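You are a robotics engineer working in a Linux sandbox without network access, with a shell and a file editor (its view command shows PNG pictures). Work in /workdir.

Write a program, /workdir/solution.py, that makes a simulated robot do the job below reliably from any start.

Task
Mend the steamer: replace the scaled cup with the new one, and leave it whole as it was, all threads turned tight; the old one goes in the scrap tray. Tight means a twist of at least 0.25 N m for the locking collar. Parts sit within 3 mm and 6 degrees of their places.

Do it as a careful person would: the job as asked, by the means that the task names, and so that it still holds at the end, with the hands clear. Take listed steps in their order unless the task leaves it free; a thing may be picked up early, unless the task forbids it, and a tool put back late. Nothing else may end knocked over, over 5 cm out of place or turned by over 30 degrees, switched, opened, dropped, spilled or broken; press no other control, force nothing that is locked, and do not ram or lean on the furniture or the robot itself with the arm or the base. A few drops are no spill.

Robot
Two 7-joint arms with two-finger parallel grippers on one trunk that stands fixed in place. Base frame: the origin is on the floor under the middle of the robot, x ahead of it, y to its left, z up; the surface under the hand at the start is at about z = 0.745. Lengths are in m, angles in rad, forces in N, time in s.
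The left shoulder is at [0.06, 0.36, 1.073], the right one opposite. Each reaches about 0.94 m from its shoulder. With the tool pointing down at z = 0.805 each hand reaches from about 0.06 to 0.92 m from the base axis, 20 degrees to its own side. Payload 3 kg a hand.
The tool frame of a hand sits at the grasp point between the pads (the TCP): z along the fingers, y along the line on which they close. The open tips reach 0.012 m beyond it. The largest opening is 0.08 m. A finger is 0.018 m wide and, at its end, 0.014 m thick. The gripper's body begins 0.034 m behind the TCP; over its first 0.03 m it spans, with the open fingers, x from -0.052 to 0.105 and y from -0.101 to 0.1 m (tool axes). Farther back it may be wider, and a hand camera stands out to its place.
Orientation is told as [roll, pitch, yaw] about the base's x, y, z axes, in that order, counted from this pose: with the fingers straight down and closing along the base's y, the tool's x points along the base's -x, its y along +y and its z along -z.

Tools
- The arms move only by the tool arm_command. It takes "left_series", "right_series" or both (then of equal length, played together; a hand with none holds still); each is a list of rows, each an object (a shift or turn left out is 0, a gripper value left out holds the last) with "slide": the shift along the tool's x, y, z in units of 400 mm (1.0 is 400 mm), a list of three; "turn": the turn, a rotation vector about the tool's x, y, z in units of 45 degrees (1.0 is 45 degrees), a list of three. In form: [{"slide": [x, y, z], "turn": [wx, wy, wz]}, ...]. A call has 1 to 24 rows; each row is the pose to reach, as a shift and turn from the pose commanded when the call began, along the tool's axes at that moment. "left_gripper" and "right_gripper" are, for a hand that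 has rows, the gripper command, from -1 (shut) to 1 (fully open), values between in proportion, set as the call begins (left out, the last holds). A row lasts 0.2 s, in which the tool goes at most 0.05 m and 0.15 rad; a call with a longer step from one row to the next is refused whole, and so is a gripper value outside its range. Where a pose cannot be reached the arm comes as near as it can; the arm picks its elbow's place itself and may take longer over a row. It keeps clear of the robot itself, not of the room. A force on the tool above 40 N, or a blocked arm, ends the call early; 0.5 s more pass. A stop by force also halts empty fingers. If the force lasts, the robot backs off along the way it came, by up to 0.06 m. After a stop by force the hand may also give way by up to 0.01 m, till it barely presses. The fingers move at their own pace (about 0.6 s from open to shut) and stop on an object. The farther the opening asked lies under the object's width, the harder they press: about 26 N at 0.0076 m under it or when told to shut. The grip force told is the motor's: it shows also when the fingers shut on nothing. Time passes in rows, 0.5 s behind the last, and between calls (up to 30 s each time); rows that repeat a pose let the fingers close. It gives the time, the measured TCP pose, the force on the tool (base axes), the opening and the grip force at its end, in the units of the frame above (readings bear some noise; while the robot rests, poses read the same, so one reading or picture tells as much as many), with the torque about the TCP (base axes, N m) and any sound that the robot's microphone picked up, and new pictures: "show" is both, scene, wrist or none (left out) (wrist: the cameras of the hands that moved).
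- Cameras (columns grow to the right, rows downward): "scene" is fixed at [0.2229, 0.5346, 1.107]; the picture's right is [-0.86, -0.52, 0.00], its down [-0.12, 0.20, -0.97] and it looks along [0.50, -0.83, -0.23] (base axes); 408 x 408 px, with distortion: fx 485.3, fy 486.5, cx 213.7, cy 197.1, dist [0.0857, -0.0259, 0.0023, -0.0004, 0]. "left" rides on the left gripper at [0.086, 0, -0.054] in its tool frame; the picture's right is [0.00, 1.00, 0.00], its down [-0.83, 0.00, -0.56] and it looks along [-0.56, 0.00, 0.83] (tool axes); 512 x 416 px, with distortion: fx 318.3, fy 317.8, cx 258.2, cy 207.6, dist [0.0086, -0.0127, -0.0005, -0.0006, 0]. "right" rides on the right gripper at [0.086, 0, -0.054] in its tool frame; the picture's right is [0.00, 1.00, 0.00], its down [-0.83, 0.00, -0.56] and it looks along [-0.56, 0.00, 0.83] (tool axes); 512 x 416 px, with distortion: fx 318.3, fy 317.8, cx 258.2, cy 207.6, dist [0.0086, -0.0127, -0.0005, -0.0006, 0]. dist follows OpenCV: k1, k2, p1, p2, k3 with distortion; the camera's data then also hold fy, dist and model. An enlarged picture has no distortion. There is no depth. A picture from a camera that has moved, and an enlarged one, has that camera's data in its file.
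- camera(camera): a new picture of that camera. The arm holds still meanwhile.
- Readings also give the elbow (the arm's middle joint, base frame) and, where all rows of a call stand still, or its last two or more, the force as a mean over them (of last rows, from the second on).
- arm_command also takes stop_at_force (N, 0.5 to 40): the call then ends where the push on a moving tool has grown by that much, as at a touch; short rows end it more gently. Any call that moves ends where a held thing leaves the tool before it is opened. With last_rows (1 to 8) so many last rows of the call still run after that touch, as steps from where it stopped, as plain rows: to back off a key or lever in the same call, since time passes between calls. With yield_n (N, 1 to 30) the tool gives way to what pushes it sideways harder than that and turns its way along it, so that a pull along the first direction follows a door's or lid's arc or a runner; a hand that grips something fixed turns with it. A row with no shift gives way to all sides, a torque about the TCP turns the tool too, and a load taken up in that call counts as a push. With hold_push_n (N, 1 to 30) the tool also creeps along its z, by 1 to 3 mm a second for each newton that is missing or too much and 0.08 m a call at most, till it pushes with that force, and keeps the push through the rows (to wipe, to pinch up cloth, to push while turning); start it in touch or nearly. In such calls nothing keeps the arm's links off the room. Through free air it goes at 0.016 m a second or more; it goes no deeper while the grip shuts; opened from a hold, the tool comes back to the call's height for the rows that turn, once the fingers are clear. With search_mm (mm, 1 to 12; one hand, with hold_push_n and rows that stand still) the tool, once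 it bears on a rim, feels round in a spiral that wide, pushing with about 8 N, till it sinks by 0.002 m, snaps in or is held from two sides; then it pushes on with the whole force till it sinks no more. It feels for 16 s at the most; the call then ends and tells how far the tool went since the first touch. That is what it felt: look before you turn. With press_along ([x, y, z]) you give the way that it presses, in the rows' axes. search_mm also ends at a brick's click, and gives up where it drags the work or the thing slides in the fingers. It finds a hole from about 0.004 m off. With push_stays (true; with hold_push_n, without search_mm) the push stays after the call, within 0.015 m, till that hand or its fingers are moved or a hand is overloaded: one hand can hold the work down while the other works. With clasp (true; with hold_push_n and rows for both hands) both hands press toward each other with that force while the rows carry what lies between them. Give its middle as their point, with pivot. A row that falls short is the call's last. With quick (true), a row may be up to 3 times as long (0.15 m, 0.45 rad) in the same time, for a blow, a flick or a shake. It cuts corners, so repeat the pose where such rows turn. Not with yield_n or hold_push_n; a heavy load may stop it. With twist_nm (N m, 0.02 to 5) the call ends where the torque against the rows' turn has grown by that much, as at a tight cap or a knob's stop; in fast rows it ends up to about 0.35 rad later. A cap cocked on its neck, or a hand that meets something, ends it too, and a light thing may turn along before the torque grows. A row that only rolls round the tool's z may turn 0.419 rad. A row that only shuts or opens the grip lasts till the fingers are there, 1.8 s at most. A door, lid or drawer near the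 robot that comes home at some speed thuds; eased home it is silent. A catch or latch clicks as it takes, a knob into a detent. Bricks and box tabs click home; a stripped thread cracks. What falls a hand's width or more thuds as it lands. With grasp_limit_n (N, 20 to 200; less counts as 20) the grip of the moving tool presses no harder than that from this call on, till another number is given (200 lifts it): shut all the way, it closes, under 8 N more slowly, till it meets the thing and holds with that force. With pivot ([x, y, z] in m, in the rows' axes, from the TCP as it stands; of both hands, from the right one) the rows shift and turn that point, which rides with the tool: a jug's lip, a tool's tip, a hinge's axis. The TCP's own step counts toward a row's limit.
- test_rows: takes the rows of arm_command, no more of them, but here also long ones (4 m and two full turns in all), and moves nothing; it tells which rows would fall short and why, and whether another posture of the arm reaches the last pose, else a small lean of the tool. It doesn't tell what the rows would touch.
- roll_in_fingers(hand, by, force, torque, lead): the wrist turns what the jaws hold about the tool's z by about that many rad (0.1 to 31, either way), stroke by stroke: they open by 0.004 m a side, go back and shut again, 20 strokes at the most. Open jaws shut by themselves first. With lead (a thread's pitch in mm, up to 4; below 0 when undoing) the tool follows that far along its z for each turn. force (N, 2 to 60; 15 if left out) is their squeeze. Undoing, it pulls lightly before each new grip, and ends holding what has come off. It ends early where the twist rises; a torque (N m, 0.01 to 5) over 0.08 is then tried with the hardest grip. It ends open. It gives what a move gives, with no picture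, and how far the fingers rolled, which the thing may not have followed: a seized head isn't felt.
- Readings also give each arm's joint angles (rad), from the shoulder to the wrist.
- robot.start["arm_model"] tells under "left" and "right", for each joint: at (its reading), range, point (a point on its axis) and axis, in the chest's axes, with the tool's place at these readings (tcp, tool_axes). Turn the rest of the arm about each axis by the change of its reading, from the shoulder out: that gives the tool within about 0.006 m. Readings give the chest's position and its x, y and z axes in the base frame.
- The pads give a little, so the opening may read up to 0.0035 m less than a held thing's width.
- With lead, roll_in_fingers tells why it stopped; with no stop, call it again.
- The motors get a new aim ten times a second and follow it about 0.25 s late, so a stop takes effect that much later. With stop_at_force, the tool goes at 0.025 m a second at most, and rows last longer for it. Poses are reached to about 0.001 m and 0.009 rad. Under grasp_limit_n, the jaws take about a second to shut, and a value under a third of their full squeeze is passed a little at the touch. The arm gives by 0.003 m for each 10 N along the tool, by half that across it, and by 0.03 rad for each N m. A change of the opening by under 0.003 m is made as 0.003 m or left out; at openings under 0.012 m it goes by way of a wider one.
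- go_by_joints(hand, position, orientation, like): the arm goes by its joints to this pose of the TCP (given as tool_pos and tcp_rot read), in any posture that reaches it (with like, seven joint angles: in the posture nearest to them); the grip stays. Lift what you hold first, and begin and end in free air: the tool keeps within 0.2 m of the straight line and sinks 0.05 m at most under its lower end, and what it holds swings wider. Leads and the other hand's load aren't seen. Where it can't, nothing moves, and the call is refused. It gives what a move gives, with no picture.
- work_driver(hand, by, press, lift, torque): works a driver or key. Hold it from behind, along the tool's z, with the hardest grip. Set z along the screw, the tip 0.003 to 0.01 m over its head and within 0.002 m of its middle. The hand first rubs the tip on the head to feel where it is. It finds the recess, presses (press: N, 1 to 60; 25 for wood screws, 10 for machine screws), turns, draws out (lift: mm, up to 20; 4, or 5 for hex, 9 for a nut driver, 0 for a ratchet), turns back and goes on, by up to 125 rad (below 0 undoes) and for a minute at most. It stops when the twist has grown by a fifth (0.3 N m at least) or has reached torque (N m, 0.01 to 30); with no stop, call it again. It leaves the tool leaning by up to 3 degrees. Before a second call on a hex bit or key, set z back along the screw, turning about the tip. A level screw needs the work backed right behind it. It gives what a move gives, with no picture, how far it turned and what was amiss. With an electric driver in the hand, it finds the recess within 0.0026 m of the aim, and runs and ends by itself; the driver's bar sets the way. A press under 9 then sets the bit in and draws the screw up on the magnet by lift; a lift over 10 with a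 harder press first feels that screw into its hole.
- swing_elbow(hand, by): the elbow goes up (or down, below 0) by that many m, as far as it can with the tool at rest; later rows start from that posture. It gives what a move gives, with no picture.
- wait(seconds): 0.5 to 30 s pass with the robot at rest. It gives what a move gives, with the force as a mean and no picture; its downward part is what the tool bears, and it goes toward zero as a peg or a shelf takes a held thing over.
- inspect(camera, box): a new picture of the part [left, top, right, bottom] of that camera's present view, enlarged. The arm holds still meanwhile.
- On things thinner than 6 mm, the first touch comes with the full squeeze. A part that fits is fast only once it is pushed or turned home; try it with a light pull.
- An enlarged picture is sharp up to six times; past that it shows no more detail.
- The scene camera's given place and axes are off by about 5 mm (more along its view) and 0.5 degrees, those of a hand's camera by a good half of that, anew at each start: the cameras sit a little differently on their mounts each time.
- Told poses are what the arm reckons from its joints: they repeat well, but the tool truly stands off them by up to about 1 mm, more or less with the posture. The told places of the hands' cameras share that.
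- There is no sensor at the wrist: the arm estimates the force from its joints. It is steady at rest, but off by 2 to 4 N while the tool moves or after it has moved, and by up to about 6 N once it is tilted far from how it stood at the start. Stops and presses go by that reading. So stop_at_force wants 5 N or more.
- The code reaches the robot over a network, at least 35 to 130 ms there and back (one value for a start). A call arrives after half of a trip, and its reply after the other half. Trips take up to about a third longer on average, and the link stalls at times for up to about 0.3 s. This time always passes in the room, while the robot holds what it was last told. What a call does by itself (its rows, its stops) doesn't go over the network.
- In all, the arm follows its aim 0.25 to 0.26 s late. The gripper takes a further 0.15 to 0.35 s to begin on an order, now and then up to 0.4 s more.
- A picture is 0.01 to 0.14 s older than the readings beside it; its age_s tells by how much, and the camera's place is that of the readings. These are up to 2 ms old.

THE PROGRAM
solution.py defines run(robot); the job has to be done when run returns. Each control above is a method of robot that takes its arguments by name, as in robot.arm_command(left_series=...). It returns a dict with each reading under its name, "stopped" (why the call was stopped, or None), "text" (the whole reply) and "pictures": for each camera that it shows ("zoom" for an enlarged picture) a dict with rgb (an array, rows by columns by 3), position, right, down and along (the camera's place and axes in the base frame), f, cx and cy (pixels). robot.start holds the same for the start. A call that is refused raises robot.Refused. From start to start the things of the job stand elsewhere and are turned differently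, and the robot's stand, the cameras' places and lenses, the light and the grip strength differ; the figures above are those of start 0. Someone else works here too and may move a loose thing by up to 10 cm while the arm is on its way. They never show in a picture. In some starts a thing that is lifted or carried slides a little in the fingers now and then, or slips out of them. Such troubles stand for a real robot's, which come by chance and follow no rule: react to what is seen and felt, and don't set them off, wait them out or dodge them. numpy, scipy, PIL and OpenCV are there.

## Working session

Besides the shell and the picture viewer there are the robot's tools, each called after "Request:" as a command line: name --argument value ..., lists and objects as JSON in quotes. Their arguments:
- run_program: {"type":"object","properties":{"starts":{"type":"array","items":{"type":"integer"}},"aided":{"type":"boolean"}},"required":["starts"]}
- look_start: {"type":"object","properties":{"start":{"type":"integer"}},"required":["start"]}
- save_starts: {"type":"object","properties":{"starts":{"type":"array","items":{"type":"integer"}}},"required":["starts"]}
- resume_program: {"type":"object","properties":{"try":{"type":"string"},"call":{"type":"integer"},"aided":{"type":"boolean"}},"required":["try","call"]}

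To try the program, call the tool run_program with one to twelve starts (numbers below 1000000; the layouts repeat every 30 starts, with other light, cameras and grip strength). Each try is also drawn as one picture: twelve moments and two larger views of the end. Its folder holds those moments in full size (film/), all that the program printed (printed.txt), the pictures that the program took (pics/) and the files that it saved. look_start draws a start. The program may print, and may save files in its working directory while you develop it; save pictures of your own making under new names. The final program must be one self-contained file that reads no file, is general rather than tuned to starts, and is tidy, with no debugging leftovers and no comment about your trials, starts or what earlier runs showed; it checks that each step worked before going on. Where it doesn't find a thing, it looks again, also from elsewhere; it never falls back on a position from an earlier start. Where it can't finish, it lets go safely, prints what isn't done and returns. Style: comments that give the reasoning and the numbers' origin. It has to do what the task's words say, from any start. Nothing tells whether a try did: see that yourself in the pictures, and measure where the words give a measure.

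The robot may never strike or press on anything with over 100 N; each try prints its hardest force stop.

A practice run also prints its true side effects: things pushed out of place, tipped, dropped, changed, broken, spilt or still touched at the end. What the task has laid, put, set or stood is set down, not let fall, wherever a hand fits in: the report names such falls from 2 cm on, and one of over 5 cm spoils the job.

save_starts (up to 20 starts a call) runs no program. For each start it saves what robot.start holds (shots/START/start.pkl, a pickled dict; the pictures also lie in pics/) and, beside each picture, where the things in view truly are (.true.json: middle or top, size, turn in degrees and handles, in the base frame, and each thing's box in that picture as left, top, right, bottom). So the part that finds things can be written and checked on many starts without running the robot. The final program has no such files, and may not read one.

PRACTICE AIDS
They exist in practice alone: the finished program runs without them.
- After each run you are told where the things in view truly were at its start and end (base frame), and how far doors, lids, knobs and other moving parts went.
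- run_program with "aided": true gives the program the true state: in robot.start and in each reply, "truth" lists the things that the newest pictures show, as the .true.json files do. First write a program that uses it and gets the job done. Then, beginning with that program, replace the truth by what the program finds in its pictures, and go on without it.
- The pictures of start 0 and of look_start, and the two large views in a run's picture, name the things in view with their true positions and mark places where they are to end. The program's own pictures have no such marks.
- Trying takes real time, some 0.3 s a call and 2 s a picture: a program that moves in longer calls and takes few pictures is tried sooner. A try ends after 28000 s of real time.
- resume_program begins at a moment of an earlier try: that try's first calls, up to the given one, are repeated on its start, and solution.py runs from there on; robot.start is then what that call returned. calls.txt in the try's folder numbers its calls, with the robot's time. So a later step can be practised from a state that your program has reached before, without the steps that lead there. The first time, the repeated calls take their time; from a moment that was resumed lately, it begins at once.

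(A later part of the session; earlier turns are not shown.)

```bash
cd /workdir; ls; ls runs | tail -8; wc -l src/*; cat dev/build.sh; cat src/a_head.py src/b_shapes.py
```

```text
dev
pics
runs
shots
solution.py
src
start0
trace.txt
034_start8
034_start9
035_start15
036_start15
037_start9
038_start9
039_start9
040_start9
   57 src/a_head.py
  158 src/b_shapes.py
  267 src/c_vision.py
  170 src/d_arm.py
  662 src/e_job.py
 1314 total
#!/bin/bash
cd /workdir; cat src/[a-e]_*.py "$@" > solution.py; python3 -m pyflakes solution.py 2>/dev/null; python3 -c "import ast;ast.parse(open('solution.py').read())"
"""Mend the steamer: take off hood, collar and basket, swap the cup, and build it up again.

Every part is round, so each is described by its section. The hand cameras match the outline
of that section to the edges in a picture, which gives a part's place to a few tenths of a
millimetre once a camera's error on its mount has been measured. The fits need that: the cup
has only 0.5 mm of play in the base.
"""
import cv2
import numpy as np
from scipy.spatial.transform import Rotation

UP = np.array([0.0, 0.0, 1.0])
TABLE = 0.745           # given with the task
BOARD = TABLE + 0.0085  # the work board is a plate of that thickness
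TRAY_FLOOR = BOARD + 0.004
TRAY_RIM = BOARD + 0.022


class Stuck(Exception):
    """A step cannot be finished."""


class Mishap(Exception):
    """A step went wrong in a way that a fresh look and a new try may put right."""


def turn(vector):
    """Rotation matrix (or a stack of them) of a rotation vector."""
    return Rotation.from_rotvec(vector).as_matrix()


def tipped(heading, tilt):
    """Axes whose z is tipped from the vertical by `tilt`, toward `heading`."""
    return turn(heading * UP) @ turn([0, tilt, 0])


def turn_of(matrix):
    return Rotation.from_matrix(matrix).as_rotvec()


def unit(vector):
    return vector / np.linalg.norm(vector, axis=-1, keepdims=True)


def wrap(angle):
    return (angle + np.pi) % (2 * np.pi) - np.pi


def apart(a, b):
    """Distance as seen from above."""
    return np.linalg.norm((np.asarray(a)[..., :2] - np.asarray(b)[..., :2]), axis=-1)


def lattice(*axes):
    return np.stack(np.meshgrid(*axes, indexing='ij'), axis=-1).reshape(-1, len(axes))


# ---------------------------------------------------------------------------------- the parts

class Pose:
    """Where a round part is: the middle of its foot, and a frame whose z is its axis."""

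    def __init__(self, foot, frame=np.eye(3)):
        self.foot, self.frame = np.array(foot, float), frame

    def to_world(self, points):
        return points @ self.frame.T + self.foot

    def to_local(self, points):
        return (points - self.foot) @ self.frame

    def moved(self, step):
        """Shifted by step[:3] and turned about the foot by step[3:], in base axes."""
        return Pose(self.foot + step[:3], turn(step[3:]) @ self.frame)

    def raised(self, height):
        return Pose(self.to_world(height * UP), self.frame)

    @property
    def axis(self):
        return self.frame[:, 2]

    @property
    def tilt(self):
        return np.arccos(np.clip(self.axis[2], -1, 1))

    @property
    def heading(self):
        """The way that its x axis points if it stands, or its top if it lies."""
        return np.arctan2(-self.frame[0, 1], self.frame[1, 1])


# What a corner of a section shows in a picture: an edge only where it is the silhouette,
# an edge from wherever it is seen, or nothing to rely on.
SOFT, SHARP, NONE = range(3)


class Shape:
    """A solid of revolution, from the corners (radius mm, height mm, kind) of its section."""

    CELL = 0.00025

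    def __init__(self, *corners):
        self.section = np.array([corner[:2] for corner in corners]) / 1000
        self.kinds = [corner[2] for corner in corners]
        self.radius, self.height = self.section.max(axis=0)
        solid = np.zeros((int(self.height / self.CELL) + 4, int(self.radius / self.CELL) + 4), np.uint8)
        cv2.fillPoly(solid, [np.round(self.section / self.CELL).astype(np.int32) + [0, 1]], 1)
        # A cell smaller all round, so that a ray which only grazes the surface is not hidden.
        self.solid = cv2.erode(solid, np.ones((3, 3), np.uint8)) > 0
        self.skin = np.vstack([np.linspace(a, b, int(np.linalg.norm(b - a) / 0.005) + 1, endpoint=False)
                               for a, b in zip(self.section, self.section[1:])])

    def middle(self, pose):
        return pose.to_world(self.height / 2 * UP)

    def resting(self, spot, heading=0.0, tilt=0.0):
        """Its pose with its middle over a spot of a level surface, tipped by `tilt` toward `heading`."""
        frame = tipped(heading, tilt)
        lift = (self.section @ [np.sin(tilt), -np.cos(tilt)]).max()
        return Pose(spot + lift * UP - self.height / 2 * frame[:, 2] * [1, 1, 0], frame)

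    def distance(self, points):
        """From points (in its own frame) to its surface."""
        flat = np.c_[np.hypot(points[:, 0], points[:, 1]), points[:, 2]]
        return np.linalg.norm(flat[:, None] - self.skin, axis=2).min(axis=1)

    def surface(self):
        """Points spread over it, for keeping it clear of other things."""
        r, z, angle = *self.skin[::2].T[:, :, None], np.linspace(0, 2 * np.pi, 12, endpoint=False)
        return np.stack([r * np.cos(angle), r * np.sin(angle), z + 0 * angle], axis=-1).reshape(-1, 3)

    def hides(self, points, eye):
        """Which points lie behind the solid as seen from the eye (both in its own frame)."""
        rays = unit(eye - points)
        middle, size = self.height / 2 * UP, np.hypot(self.radius, self.height / 2)
        nearest = ((middle - points) * rays).sum(axis=1)
        passes = np.linalg.norm(points + nearest[:, None] * rays - middle, axis=1) < size
        steps = np.maximum(nearest[passes, None] + np.arange(-size, size, 0.001), 0.002)
        way = points[passes, None] + steps[..., None] * rays[passes, None]
        rows = np.round(way[..., 2] / self.CELL).astype(int) + 1
        cols = np.round(np.hypot(way[..., 0], way[..., 1]) / self.CELL).astype(int)
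        passes[passes] = self.solid[np.clip(rows, 0, self.solid.shape[0] - 1),
                                    np.minimum(cols, self.solid.shape[1] - 1)].any(axis=1)
        return passes

    def edges(self, eye, spacing):
        """Points and directions of the edges that an eye would see if nothing hid them."""
        along = unit(np.diff(self.section, axis=0))
        normals = np.c_[along[:, 1], -along[:, 0]]
        away, bearing = max(np.hypot(eye[0], eye[1]), 1e-6), np.arctan2(eye[1], eye[0])
        points, directions = [], []
        for i in range(1, len(self.section) - 1):
            (r, z), kind = self.section[i], self.kinds[i]
            if kind == SHARP or (kind == SOFT and along[i] @ normals[i - 1] < 0):
                # The corner's circle is a silhouette where just one of its two faces is seen.
                angle = np.linspace(0, 2 * np.pi, int(2 * np.pi * r / spacing) + 8, endpoint=False)
                sight = np.c_[away * np.cos(angle) - r, np.full(len(angle), eye[2] - z)]
                before, after = sight @ normals[i - 1] > 0, sight @ normals[i] > 0
                angle = angle[before | after if kind == SHARP else before != after] + bearing
                points.append(np.c_[r * np.cos(angle), r * np.sin(angle), np.full(len(angle), z)])
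                directions.append(np.c_[-np.sin(angle), np.cos(angle), np.zeros(len(angle))])
            if NONE not in self.kinds[i:i + 2] and normals[i, 0] > 0.1:
                # An outer face has two straight silhouettes, where the sight is tangent to it.
                cosine = (r - normals[i, 1] / normals[i, 0] * (eye[2] - z)) / away
                side = self.section[i + 1] - self.section[i]
                count = int(np.linalg.norm(side) / spacing + 0.7)
                if abs(cosine) < 1 and count:
                    line = self.section[i] + np.outer((np.arange(count) + 0.5) / count, side)
                    for angle in bearing + np.arccos(cosine) * np.array([1, -1]):
                        plane = np.array([[np.cos(angle), np.sin(angle), 0], UP])
                        points.append(line @ plane)
                        directions.append(np.tile(along[i] @ plane, (count, 1)))
        return np.vstack(points), np.vstack(directions)


# The sections were measured from pictures taken all round each part.
BASE = Shape((0, 0, NONE), (60, 0, NONE), (60, 4, NONE), (64.2, 4.5, SOFT), (64, 11.5, NONE),
             (63.7, 12.6, SHARP), (63.4, 22, SOFT), (62.6, 32, SOFT), (62.1, 38, SOFT), (58.6, 48, SOFT),
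             (51.8, 61, SOFT), (48.2, 68.5, SOFT), (46, 71.7, SOFT), (34, 74.5, NONE), (32.5, 75, NONE),
             (32.3, 85.3, SOFT), (28, 85, NONE), (26.4, 83.8, SHARP), (26.5, 45, NONE), (0, 45, NONE))
CUP = Shape((0, 0, NONE), (25.8, 0, SHARP), (26, 53.9, SHARP), (23, 53.9, SHARP), (23, 3, NONE), (0, 3, NONE))
BASKET = Shape((0, 0, NONE), (21.5, 0, SOFT), (22, 16, SOFT), (26.2, 16.4, SOFT), (26, 28, NONE),
               (25, 28.1, NONE), (24.8, 31.3, SHARP), (4, 31.5, NONE), (4, 37, NONE), (6.9, 37.3, SOFT),
               (6.5, 49, SOFT), (0, 49, NONE))  # with the vent lid on it
COLLAR = Shape((0, 0, NONE), (37.4, 0, SOFT), (37.6, 14, SOFT), (30.8, 21.5, SOFT), (30.6, 43.3, SOFT),
               (27.4, 43.6, SOFT), (27.6, 60, SOFT), (23.2, 61.2, SOFT), (22.7, 73, SOFT), (18.8, 73, SHARP),
               (19, 30, NONE), (0, 30, NONE))
HOOD = Shape((0, 0, NONE), (26, 0, SOFT), (26, 18, SOFT), (59.5, 84.5, SOFT), (62.2, 84.6, SOFT),
             (62.9, 87.5, SOFT), (61.5, 89.5, SOFT), (60, 89.4, SOFT), (58.9, 88.4, SOFT), (58.4, 86.9, SOFT),
             (58, 85, NONE), (24, 19, NONE), (0, 19, NONE))
HOOD_SLOPE = np.arctan2(59.5 - 26, 84.5 - 18)  # of its wall, from the vertical


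class Part:
    """A part that gets carried. `rest`, `seat` and `entry` are heights of its foot above the base's."""

    def __init__(self, name, shape, entry, rest, seat, grip_height, width, opening=0.072, tilts=(0.0,)):
        self.name, self.shape = name, shape
        self.entry = entry              # where it first meets what it goes on or into
        self.rest = rest                # where it stops under its own weight
        self.seat = seat                # where it belongs
        self.grip_height = grip_height  # of the TCP above its foot
        self.width = width              # between the pads
        self.opening = opening          # of the fingers to pass round it
        self.tilts = tilts              # at which it may come to rest after a fall
        self.pose = None                # while it is off the steamer and in no hand
        self.fallen = False             # at some time, so it need not be upright
        self.lost = False               # not seen since its fall

    @property
    def body(self):
        return [(self.shape, 0.0)]
```

```bash
cd /workdir; cat src/c_vision.py
```

```text
# ------------------------------------------------------------------------------------- seeing

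# A body is a list of (shape, height of its foot) on one axis. Blockers are (shape, pose).

class View:
    """A picture with its camera's geometry; `mount` is the camera's shift and turn on its mount."""

    def __init__(self, picture, mount, gap=4):
        self.picture = picture
        self.gap = gap  # px between the points of an outline
        self.remount(mount)
        smooth = cv2.GaussianBlur(picture['rgb'].astype(np.float32) / 255, (0, 0), 0.9)
        self.lab = cv2.cvtColor(smooth, cv2.COLOR_RGB2Lab)
        self.dx = cv2.Sobel(self.lab, cv2.CV_32F, 1, 0, scale=1 / 8)
        self.dy = cv2.Sobel(self.lab, cv2.CV_32F, 0, 1, scale=1 / 8)
        # The edges' direction as a doubled angle. Any slope well over the sensor's noise (1.5
        # Lab units a pixel) counts in full, so light and contrast hardly matter.
        slope = self.dx + 1j * self.dy
        self.grain = (slope ** 2).sum(axis=2) / ((abs(slope) ** 2).sum(axis=2) + 1.5 ** 2)

    def remount(self, mount):
        told = np.array([self.picture[key] for key in ('right', 'down', 'along')])
        self.mount = mount
        self.eye = self.picture['position'] + mount[:3] @ told
        self.axes = turn(mount[3:]) @ told

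    def shrunk(self, factor):
        """The same at a smaller size, where edges are wider and a fit converges from farther off."""
        p = self.picture
        rgb = cv2.resize(p['rgb'], None, fx=1 / factor, fy=1 / factor, interpolation=cv2.INTER_AREA)
        return View(dict(p, rgb=rgb, f=p['f'] / factor, fy=p['fy'] / factor, cx=(p['cx'] + 0.5) / factor - 0.5,
                         cy=(p['cy'] + 0.5) / factor - 0.5), self.mount, self.gap / factor)

    def project(self, points):
        p = self.picture
        k1, k2, p1, p2, _ = p['dist']
        local = (points - self.eye) @ self.axes.T
        depth = np.maximum(local[..., 2], 1e-3)
        x, y = local[..., 0] / depth, local[..., 1] / depth
        r2 = np.minimum(x * x + y * y, 2.0)  # far outside the picture the lens model folds back
        gain = 1 + k1 * r2 + k2 * r2 * r2 + 2 * (p1 * y + p2 * x)
        return np.stack([p['cx'] + p['f'] * (x * gain + p2 * r2), p['cy'] + p['fy'] * (y * gain + p1 * r2)], axis=-1)

    def inside(self, pixels, margin=4):
        return ((pixels >= margin) & (pixels < np.array(self.grain.shape[::-1]) - 1 - margin)).all(axis=-1)

    @staticmethod
    def sample(image, pixels):
        return cv2.remap(image, pixels.astype(np.float32), None, cv2.INTER_CUBIC)

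    def outline(self, body, pose, blockers=(), thin=1):
        """A body's visible edge points, in its own frame, and their normals in the picture."""
        eye = pose.to_local(self.eye)
        spacing = thin * self.gap * np.linalg.norm(eye) / self.picture['f']
        edges = [shape.edges(eye - height * UP, spacing) for shape, height in body]
        points = np.vstack([edge[0] + height * UP for edge, (_, height) in zip(edges, body)])
        directions = np.vstack([edge[1] for edge in edges])
        world = pose.to_world(points)
        pixels = self.project(world)
        seen = self.inside(pixels)
        for shape, where in [(shape, pose.raised(height)) for shape, height in body] + list(blockers):
            seen[seen] = ~shape.hides(where.to_local(world[seen]), where.to_local(self.eye))
        tangents = self.project(pose.to_world(points + 1e-4 * directions)) - pixels
        return points[seen], unit(tangents[seen, ::-1] * [1, -1] + 1e-12)

    def agreement(self, points, normals):
        """How well the picture's edges run along an outline: 0 by chance, 1 at best."""
        (rows, cols), pixels = self.grain.shape, self.project(points)
        u, v = np.round(np.moveaxis(pixels, -1, 0)).astype(int)
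        grain = self.grain[np.clip(v, 0, rows - 1), np.clip(u, 0, cols - 1)] * self.inside(pixels, 0)
        return (grain * (normals[..., 0] - 1j * normals[..., 1]) ** 2).real.mean(axis=-1)

    def match(self, points, normals, reach):
        """The picture's edge across each outline point, within about `reach` px, and its weight."""
        pixels, offsets = self.project(points), np.arange(-2 * reach, 2 * reach + 0.1, 0.25)
        lines = pixels[:, None] + offsets[:, None] * normals[:, None]
        strength = np.linalg.norm(self.sample(self.dx, lines) * normals[:, 0, None, None]
                                  + self.sample(self.dy, lines) * normals[:, 1, None, None], axis=2)
        left, mid, right, offsets = strength[:, :-2], strength[:, 1:-1], strength[:, 2:], offsets[1:-1]
        merit = mid * (mid >= left) * (mid > right) * np.exp(-0.5 * (offsets / reach) ** 2)
        best = np.arange(len(pixels)), merit.argmax(axis=1)
        left, mid, right = left[best], mid[best], right[best]
        peak = offsets[best[1]] + 0.125 * np.clip((right - left) / np.maximum(2 * mid - left - right, 1e-6), -1, 1)
        return pixels + peak[:, None] * normals, (merit[best] > 0) * mid ** 2 / (mid ** 2 + 3.0 ** 2)


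FIXED = 1e-6  # the spread of a number that a fit is not to change
STANDING = np.array([0.005, 0.005, 0.001, FIXED, FIXED, FIXED])
LYING = np.array([0.005, 0.005, 0.001, FIXED, FIXED, 0.1])
FREE = np.array([0.005, 0.005, 0.005, 0.05, 0.05, 0.05])
FEW = 25      # fewer outline points than this prove nothing
CHANCE = 0.3  # the agreement that the best of many wrong fits reaches
SURE = 0.5    # right ones, from close by, reach 0.6 and more


def solve(residuals, weights, start, sigma, scale):
    """Robust least squares for a few small corrections; `sigma` tells how large each may be."""
    x = start.copy()
    for _ in range(3):
        now = residuals(x)
        slopes = np.stack([(residuals(x + 1e-3 * step) - now) / 1e-3 for step in np.diag(sigma)], axis=1)
        trust = weights / (1 + (now / scale) ** 2)
        normal = slopes.T @ (slopes * trust[:, None]) + np.eye(len(x))
        x = x - sigma * np.linalg.solve(normal, slopes.T @ (trust * now) + x / sigma)
    return x


def misfit(view, points, normals, targets):
    """How far outline points lie off their edges, in px."""
    return ((view.project(points) - targets) * normals).sum(axis=1)


def fit(views, body, pose, sigma, blockers=()):
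    """Settle a nearly right pose on the edges in some pictures. Gives (worst agreement, pose)."""
    step = np.zeros(6)
    for reach in (2.5, 1.5, 1.0):
        now = pose.moved(step)
        outlines = [(view, *view.outline(body, now, blockers)) for view in views]
        if min(len(points) for _, points, _ in outlines) < FEW:
            return 0.0, pose
        targets, weights = zip(*(view.match(now.to_world(points), normals, reach) for view, points, normals in outlines))

        def residuals(x):
            return np.concatenate([misfit(view, pose.moved(x).to_world(points), normals, target)
                                   for (view, points, normals), target in zip(outlines, targets)])

        step = solve(residuals, np.concatenate(weights), step, sigma, 0.4 * reach)
    pose = pose.moved(step)
    return min(view.agreement(pose.to_world(points), normals) for view, points, normals in outlines), pose


def slide(view, body, pose, span, blockers=()):
    """The best place for a body within `span` of a pose, at the same height. Gives (agreement, pose)."""
    points, normals = view.outline(body, pose, blockers, thin=2)
    if len(points) < FEW:
        return 0.0, pose
    # An edge is some 4 px wide in `grain`, so steps of 1.5 px cannot jump over it.
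    count = int(span * view.picture['f'] / np.linalg.norm(pose.foot - view.eye) / 1.5) + 1
    steps = np.linspace(-span, span, 2 * count + 1)
    shifts = lattice(steps, steps, [0.0])
    scores = view.agreement(pose.to_world(points) + shifts[:, None], normals)
    return scores.max(), Pose(pose.foot + shifts[scores.argmax()], pose.frame)


def scan(view, body, around, span, blockers=()):
    """Places within `span` of a pose where a body may be, the likeliest first."""
    # The outline changes with the place, so it is drawn anew for each tile of 40 mm.
    steps = 0.04 * np.arange(-round(span / 0.04), round(span / 0.04) + 1)
    tiles = [Pose(around.foot + shift, around.frame) for shift in lattice(steps, steps, [0.0])]
    found = [slide(view, body, tile, 0.02, blockers) for tile in tiles if view.inside(view.project(tile.foot))]
    return sorted(found, key=lambda hit: -hit[0])


def vacant(shape, pose, things):
    """Whether a shape can be there, beside the things that rest on the table."""
    return all(apart(shape.middle(pose), other.middle(where)) > 0.8 * (shape.radius + other.radius)
               for other, where in things if other.middle(where)[2] < BOARD + 0.05)


def likeliest(view, body, starts, blockers):
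    """The best sure fit from several starts on the table, each up to 20 mm off, or None.

    Best is the one that explains the most edge beyond chance: by agreement alone a cup would
    do as well upside down, which only leaves out the edge of its mouth.
    """
    half = view.shrunk(2)  # shows a faint edge better, such as the scaled cup's on the wood
    hits = [fit([half], body, slide(half, body, start, 0.02, blockers)[1], LYING, blockers) for start in starts]
    hits = [fit([view], body, pose, LYING, blockers) for score, pose in hits
            if score > SURE and vacant(body[0][0], pose, blockers)]
    evidence = [(score - CHANCE) * len(view.outline(body, pose, blockers)[0]) for score, pose in hits]
    return hits[np.argmax(evidence)][1] if hits and max(evidence) > FEW else None


def attitudes(shape, spot, tilts):
    """The poses in which a shape may rest on a spot; a fit takes up what lies between them."""
    return [shape.resting(spot, heading, tilt) for tilt in tilts
            for heading in (np.arange(24) * np.pi / 12 if 0 < tilt < np.pi else [0.0])]


def calibrate(views, body, poses, mount):
    """A camera's error on its mount, from views of one body that stood still.

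    `poses` are the places that each view alone gives. They differ because the error turns
    with the hand, and only the true mount makes them agree. Gives (worst agreement, mount, pose).
    """
    start = Pose(np.mean([pose.foot for pose in poses], axis=0) * [1, 1, 0] + BOARD * UP)
    sigma = np.array([0.004] * 3 + [0.007] * 3 + [0.01, 0.01, 0.0007])  # from the task's figures
    x = np.r_[mount, np.zeros(3)]
    for view in views:
        view.remount(mount)
    for reach in (2.0, 2.0, 1.5, 1.0):
        outlines = [view.outline(body, pose) for view, pose in zip(views, poses)]
        matches = [view.match(pose.to_world(points), normals, reach)
                   for view, pose, (points, normals) in zip(views, poses, outlines)]

        def residuals(x):
            errors = []
            for view, (points, normals), (targets, _) in zip(views, outlines, matches):
                view.remount(x[:6])
                errors.append(misfit(view, start.to_world(points) + x[6:], normals, targets))
            return np.concatenate(errors)

        weights = np.concatenate([weight for _, weight in matches])
        for scale in (10.0, 2.0, 0.4 * reach):
            x = solve(residuals, weights, x, sigma, scale)
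        residuals(x)
        poses = [Pose(start.foot + x[6:])] * len(views)
    worst = min(view.agreement(poses[0].to_world(points), normals) for view, (points, normals) in zip(views, outlines))
    return worst, x[:6], poses[0]


def find_held(view, body, pose, tool):
    """The pose of a held part that was at `pose` and may have slid. Gives (agreement, pose).

    The pads fix it across the fingers, so it can only have moved in their plane: it is sought
    there in a picture a third the size, whose edges are wide enough for steps of 1.5 mm.
    """
    coarse = view.shrunk(3)
    points, normals = coarse.outline(body, pose, thin=1.5)
    if len(points) < FEW:
        return 0.0, pose
    steps = np.arange(-8, 9) * 0.0015
    shifts = lattice(steps, [0.0], steps) @ tool.frame.T
    best = -1.0, pose
    for angle in np.arange(-14, 15) * 0.025:
        swing = turn(angle * tool.frame[:, 1])
        swung = Pose(tool.foot + swing @ (pose.foot - tool.foot), swing @ pose.frame)
        scores = coarse.agreement(swung.to_world(points) + shifts[:, None], normals)
        if scores.max() > best[0]:
            best = scores.max(), Pose(swung.foot + shifts[scores.argmax()], swung.frame)
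    starts = pose, fit([coarse], body, best[1], FREE)[1]
    return max((fit([view], body, start, FREE) for start in starts), key=lambda hit: hit[0])


CELL = 0.0025
MAP_X, MAP_Y = np.arange(0.25, 1.05, CELL), np.arange(-0.75, 0.75, CELL)


def colour_map(view, height):
    """Strength and hue (degrees) of the Lab colour over the table, as it lies at that height."""
    pixels = view.project(lattice(MAP_X, MAP_Y, [height])).reshape(len(MAP_X), len(MAP_Y), 2)
    _, a, b = np.moveaxis(view.sample(view.lab, pixels), 2, 0)
    return np.hypot(a, b), np.degrees(np.arctan2(b, a))


def find_tray(view):
    """The middle of the floor of the red tray (110 x 130 mm), or None if it is not all seen."""
    # The tray's hue is about 40 degrees; the wood's is over 65, and the pink collar is too small.
    strength, hue = colour_map(view, TRAY_RIM)
    red = ((strength > 22) & (hue > 25) & (hue < 56)).astype(np.uint8)
    red = cv2.morphologyEx(red, cv2.MORPH_OPEN, np.ones((2, 2), np.uint8))
    for contour in cv2.findContours(red, cv2.RETR_EXTERNAL, cv2.CHAIN_APPROX_SIMPLE)[0]:
        (col, line), size, _ = cv2.minAreaRect(contour)
        short, long = np.sort(size) * CELL
        if 0.098 < short < 0.14 and 0.118 < long < 0.16:
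            return np.array([MAP_X[0] + line * CELL, MAP_Y[0] + col * CELL, TRAY_FLOOR])
    return None


def bare_spots(views):
    """Places with 55 mm of bare wood all round: the widest foot has a radius of 38 mm."""
    maps = [colour_map(view, TABLE) for view in views]
    wood = np.any([(strength > 20) & (hue > 60) & (hue < 100) for strength, hue in maps], axis=0)
    room = cv2.distanceTransform(np.pad(wood, 1).astype(np.uint8), cv2.DIST_L2, 5)[1:-1, 1:-1] * CELL
    return lattice(MAP_X[::4], MAP_Y[::4], [TABLE])[room[::4, ::4].ravel() > 0.055]
```

```bash
cd /workdir; cat src/d_arm.py
```

```text
# ------------------------------------------------------------------------------------- moving

DOWN = np.diag([-1.0, 1.0, -1.0])        # the tool's axes with the fingers straight down
CAMERA = np.array([0.086, 0.0, -0.054])  # in the tool's frame
OPEN = 0.08
EASY_REACH = 0.70                        # shoulder to wrist; the two links add up to 0.719 m


def facing(heading, lean=0.0, spin=0.0):
    """Tool axes: the fingers lean toward `heading`, and the hand is spun about them."""
    return tipped(heading, -lean) @ turn(spin * UP) @ DOWN


def row(shift=np.zeros(3), spin=np.zeros(3)):
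    """A row of arm_command, from metres and radians."""
    return {'slide': (np.asarray(shift) / 0.4).tolist(), 'turn': (np.asarray(spin) / (np.pi / 4)).tolist()}


class Arm:
    """One arm, its camera and what it holds."""

    def __init__(self, robot, side):
        self.robot, self.side = robot, side
        self.outward = 1 if side == 'left' else -1
        self.shoulder = np.array([0.06, 0.36 * self.outward, 1.073])
        # The last joint's range is lopsided: this is the hand's spin in the middle of it.
        self.easy_spin = self.outward * np.mean(robot.start['arm_model'][side]['range'][6])
        self.reply = robot.start
        self.mount, self.calibrated = np.zeros(6), False
        self.load = None  # the part in the fingers
        self.hold = None  # and its pose in the tool's frame

    def read(self, name):
        return np.array(self.reply[f'{self.side}_{name}'], float)

    @property
    def place(self):
        return self.read('tool_pos')

    @property
    def frame(self):
        return Rotation.from_euler('xyz', self.read('tcp_rot')).as_matrix() @ DOWN

    @property
    def width(self):
        return float(self.read('grip_width'))

    def heard(self, sound):
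        return any(line.startswith('heard') and sound in line for line in self.reply['text'].split('\n'))

    def heading(self, point):
        return np.arctan2(*(point - self.shoulder)[1::-1])

    def stretch(self, place, frame):
        """From the shoulder to the wrist, which lies 0.21 m behind the TCP and 0.088 m off its axis."""
        arm = place - 0.21 * frame[:, 2] - self.shoulder
        along = arm @ frame[:, 2]
        return np.hypot(along, np.linalg.norm(arm - along * frame[:, 2]) - 0.088)

    def twist(self, place, frame):
        """About how far the last joint stands from the middle of its range at that pose."""
        _, _, z, w = Rotation.from_matrix(frame @ DOWN.T).as_quat()
        return wrap(2 * np.arctan2(z, w) - self.heading(place) - self.easy_spin)

    def swing(self, place, frame):
        """The turn to that pose, the way round that the last joint allows: (angle, axes at a share of it)."""
        first = self.frame
        yaw = self.twist(place, frame) + self.heading(place) - self.twist(self.place, first) - self.heading(self.place)
        tip = turn_of(turn(-yaw * UP) @ frame @ first.T)
        return np.linalg.norm(tip + yaw * UP), lambda share: turn(share * yaw * UP) @ turn(share * tip) @ first

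    def row_to(self, place, frame):
        return row((place - self.place) @ self.frame, turn_of(self.frame.T @ frame))

    def reaches(self, place, frame):
        """Whether the arm can get there by way of a point above it, clear of the robot itself."""
        above = place + 0.05 * UP
        poses = ((self.place + above) / 2, self.swing(place, frame)[1](0.5)), (above, frame), (place, frame)
        rows = [self.row_to(*pose) for pose in poses]
        return 'fall short' not in self.robot.test_rows(**{f'{self.side}_series': rows})['text']

    def load_pose(self):
        return Pose(self.place + self.frame @ self.hold.foot, self.frame @ self.hold.frame)

    def note_load(self, pose):
        self.hold = Pose((pose.foot - self.place) @ self.frame, self.frame.T @ pose.frame)

    def carrying(self, pose):
        """The tool's place and axes at which the load has that pose."""
        frame = pose.frame @ self.hold.frame.T
        return pose.foot - frame @ self.hold.foot, frame

    def points(self):
        """Points over the fingers, the gripper's body, the wrist and the load, in the tool's frame."""
        half = self.width / 2 if self.load else 0.036
        fingers = [[x, side * (half + y), z] for x in (-0.009, 0.009) for side in (-1, 1)
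                   for y, z in ((0, 0.012), (0.014, 0.012), (0.018, -0.005), (0.026, -0.02))]
        bar = lattice([-0.035, 0, 0.035], np.linspace(-0.1, 0.1, 9), [-0.034, -0.064])
        camera = lattice([-0.052, 0.06, 0.083, 0.105], [-0.03, 0, 0.03], [-0.034, -0.064])
        wrist = [[0.06 * np.cos(angle), 0.06 * np.sin(angle), z]
                 for angle in np.arange(8) * np.pi / 4 for z in (-0.1, -0.15, -0.2, -0.25)]
        load = self.hold.to_world(self.load.shape.surface()) if self.load else np.zeros((0, 3))
        return np.vstack([fingers, bar, camera, wrist, load])

    def grips(self, part):
        """The pads give by up to 3.5 mm, and a stepped part may sit on a narrower or wider step."""
        return max(part.width - 0.012, 0.001) < self.width < part.width + 0.008

    def play(self, rows, opening=None, **options):
        """Run rows; tells whether the call was stopped. Notices a load that has got away."""
        options[f'{self.side}_series'] = rows
        if opening is not None:
            options[f'{self.side}_gripper'] = 2 * opening / OPEN - 1
        self.reply = self.robot.arm_command(**options)
        stopped = self.reply['stopped'] or ''
        if self.load and ('left the tool' in stopped or not self.grips(self.load)):
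            part, self.load = self.load, None
            part.pose, part.fallen, part.lost = self.load_pose(), True, True
            raise Mishap(f'the {part.name} slipped out of the fingers')
        return bool(stopped)

    def set_fingers(self, opening):
        self.play([row()], opening)

    def move(self, place, frame=None, pace=0.04, **options):
        """In a straight line from the measured pose, `pace` m a row; tells whether it was stopped."""
        frame = self.frame if frame is None else frame
        while True:
            angle, axes = self.swing(place, frame)
            count = int(max(np.linalg.norm(place - self.place) / pace, angle / 0.125)) + 1
            shares = np.minimum(np.arange(1, min(count + 1, 24) + 1) / count, 1)  # the last row settles
            rows = [self.row_to(self.place + share * (place - self.place), axes(share)) for share in shares]
            stopped = self.play(rows, **options)
            if stopped or count < 24 or 'out of reach' in self.reply['text']:
                return stopped

    def go(self, place, frame=None, pace=0.04):
        """A move through free air, which has to arrive.

        Each move lands within about 0.5 mm, however short it is, so nothing finer is corrected.
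        """
        frame = self.frame if frame is None else frame
        for allowed in (0.002, 0.003, 0.005):
            if self.move(place, frame, pace):
                raise Mishap(f'the {self.side} arm was stopped: {self.reply["stopped"]}')
            if np.linalg.norm(place - self.place) < allowed:
                return
        raise Mishap(f'the {self.side} arm cannot get to {place.round(2)}')

    def roll(self, angle, pace, **options):
        """Turn about the tool's axis; over 0 is anticlockwise seen from above. Gives (stopped, angle)."""
        before = self.frame
        count = int(np.ceil(abs(angle) / pace))
        stopped = self.play([row(spin=-angle * UP * (i + 1) / count) for i in range(count)], **options)
        turned = turn_of(self.frame @ before.T)[2]
        return stopped, turned + 2 * np.pi * round((angle / 2 - turned) / (2 * np.pi))

    def press(self, force, rows=6, **options):
        """Bear straight down with that force."""
        self.play([row()] * rows, hold_push_n=force, press_along=(-UP @ self.frame).tolist(), **options)

    def tuck_elbow(self):
        """Bring the elbow back over the arm if it has wandered, toward a wall or the other arm."""
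        aside = (self.read('elbow') - self.shoulder)[1] * self.outward
        if aside > 0.09 or abs(self.read('joint angles')[2]) > 1.2:
            self.reply = self.robot.swing_elbow(hand=self.side, by=0.2)

    def look(self):
        return View(self.robot.camera(camera=self.side)['pictures'][self.side], self.mount)
```

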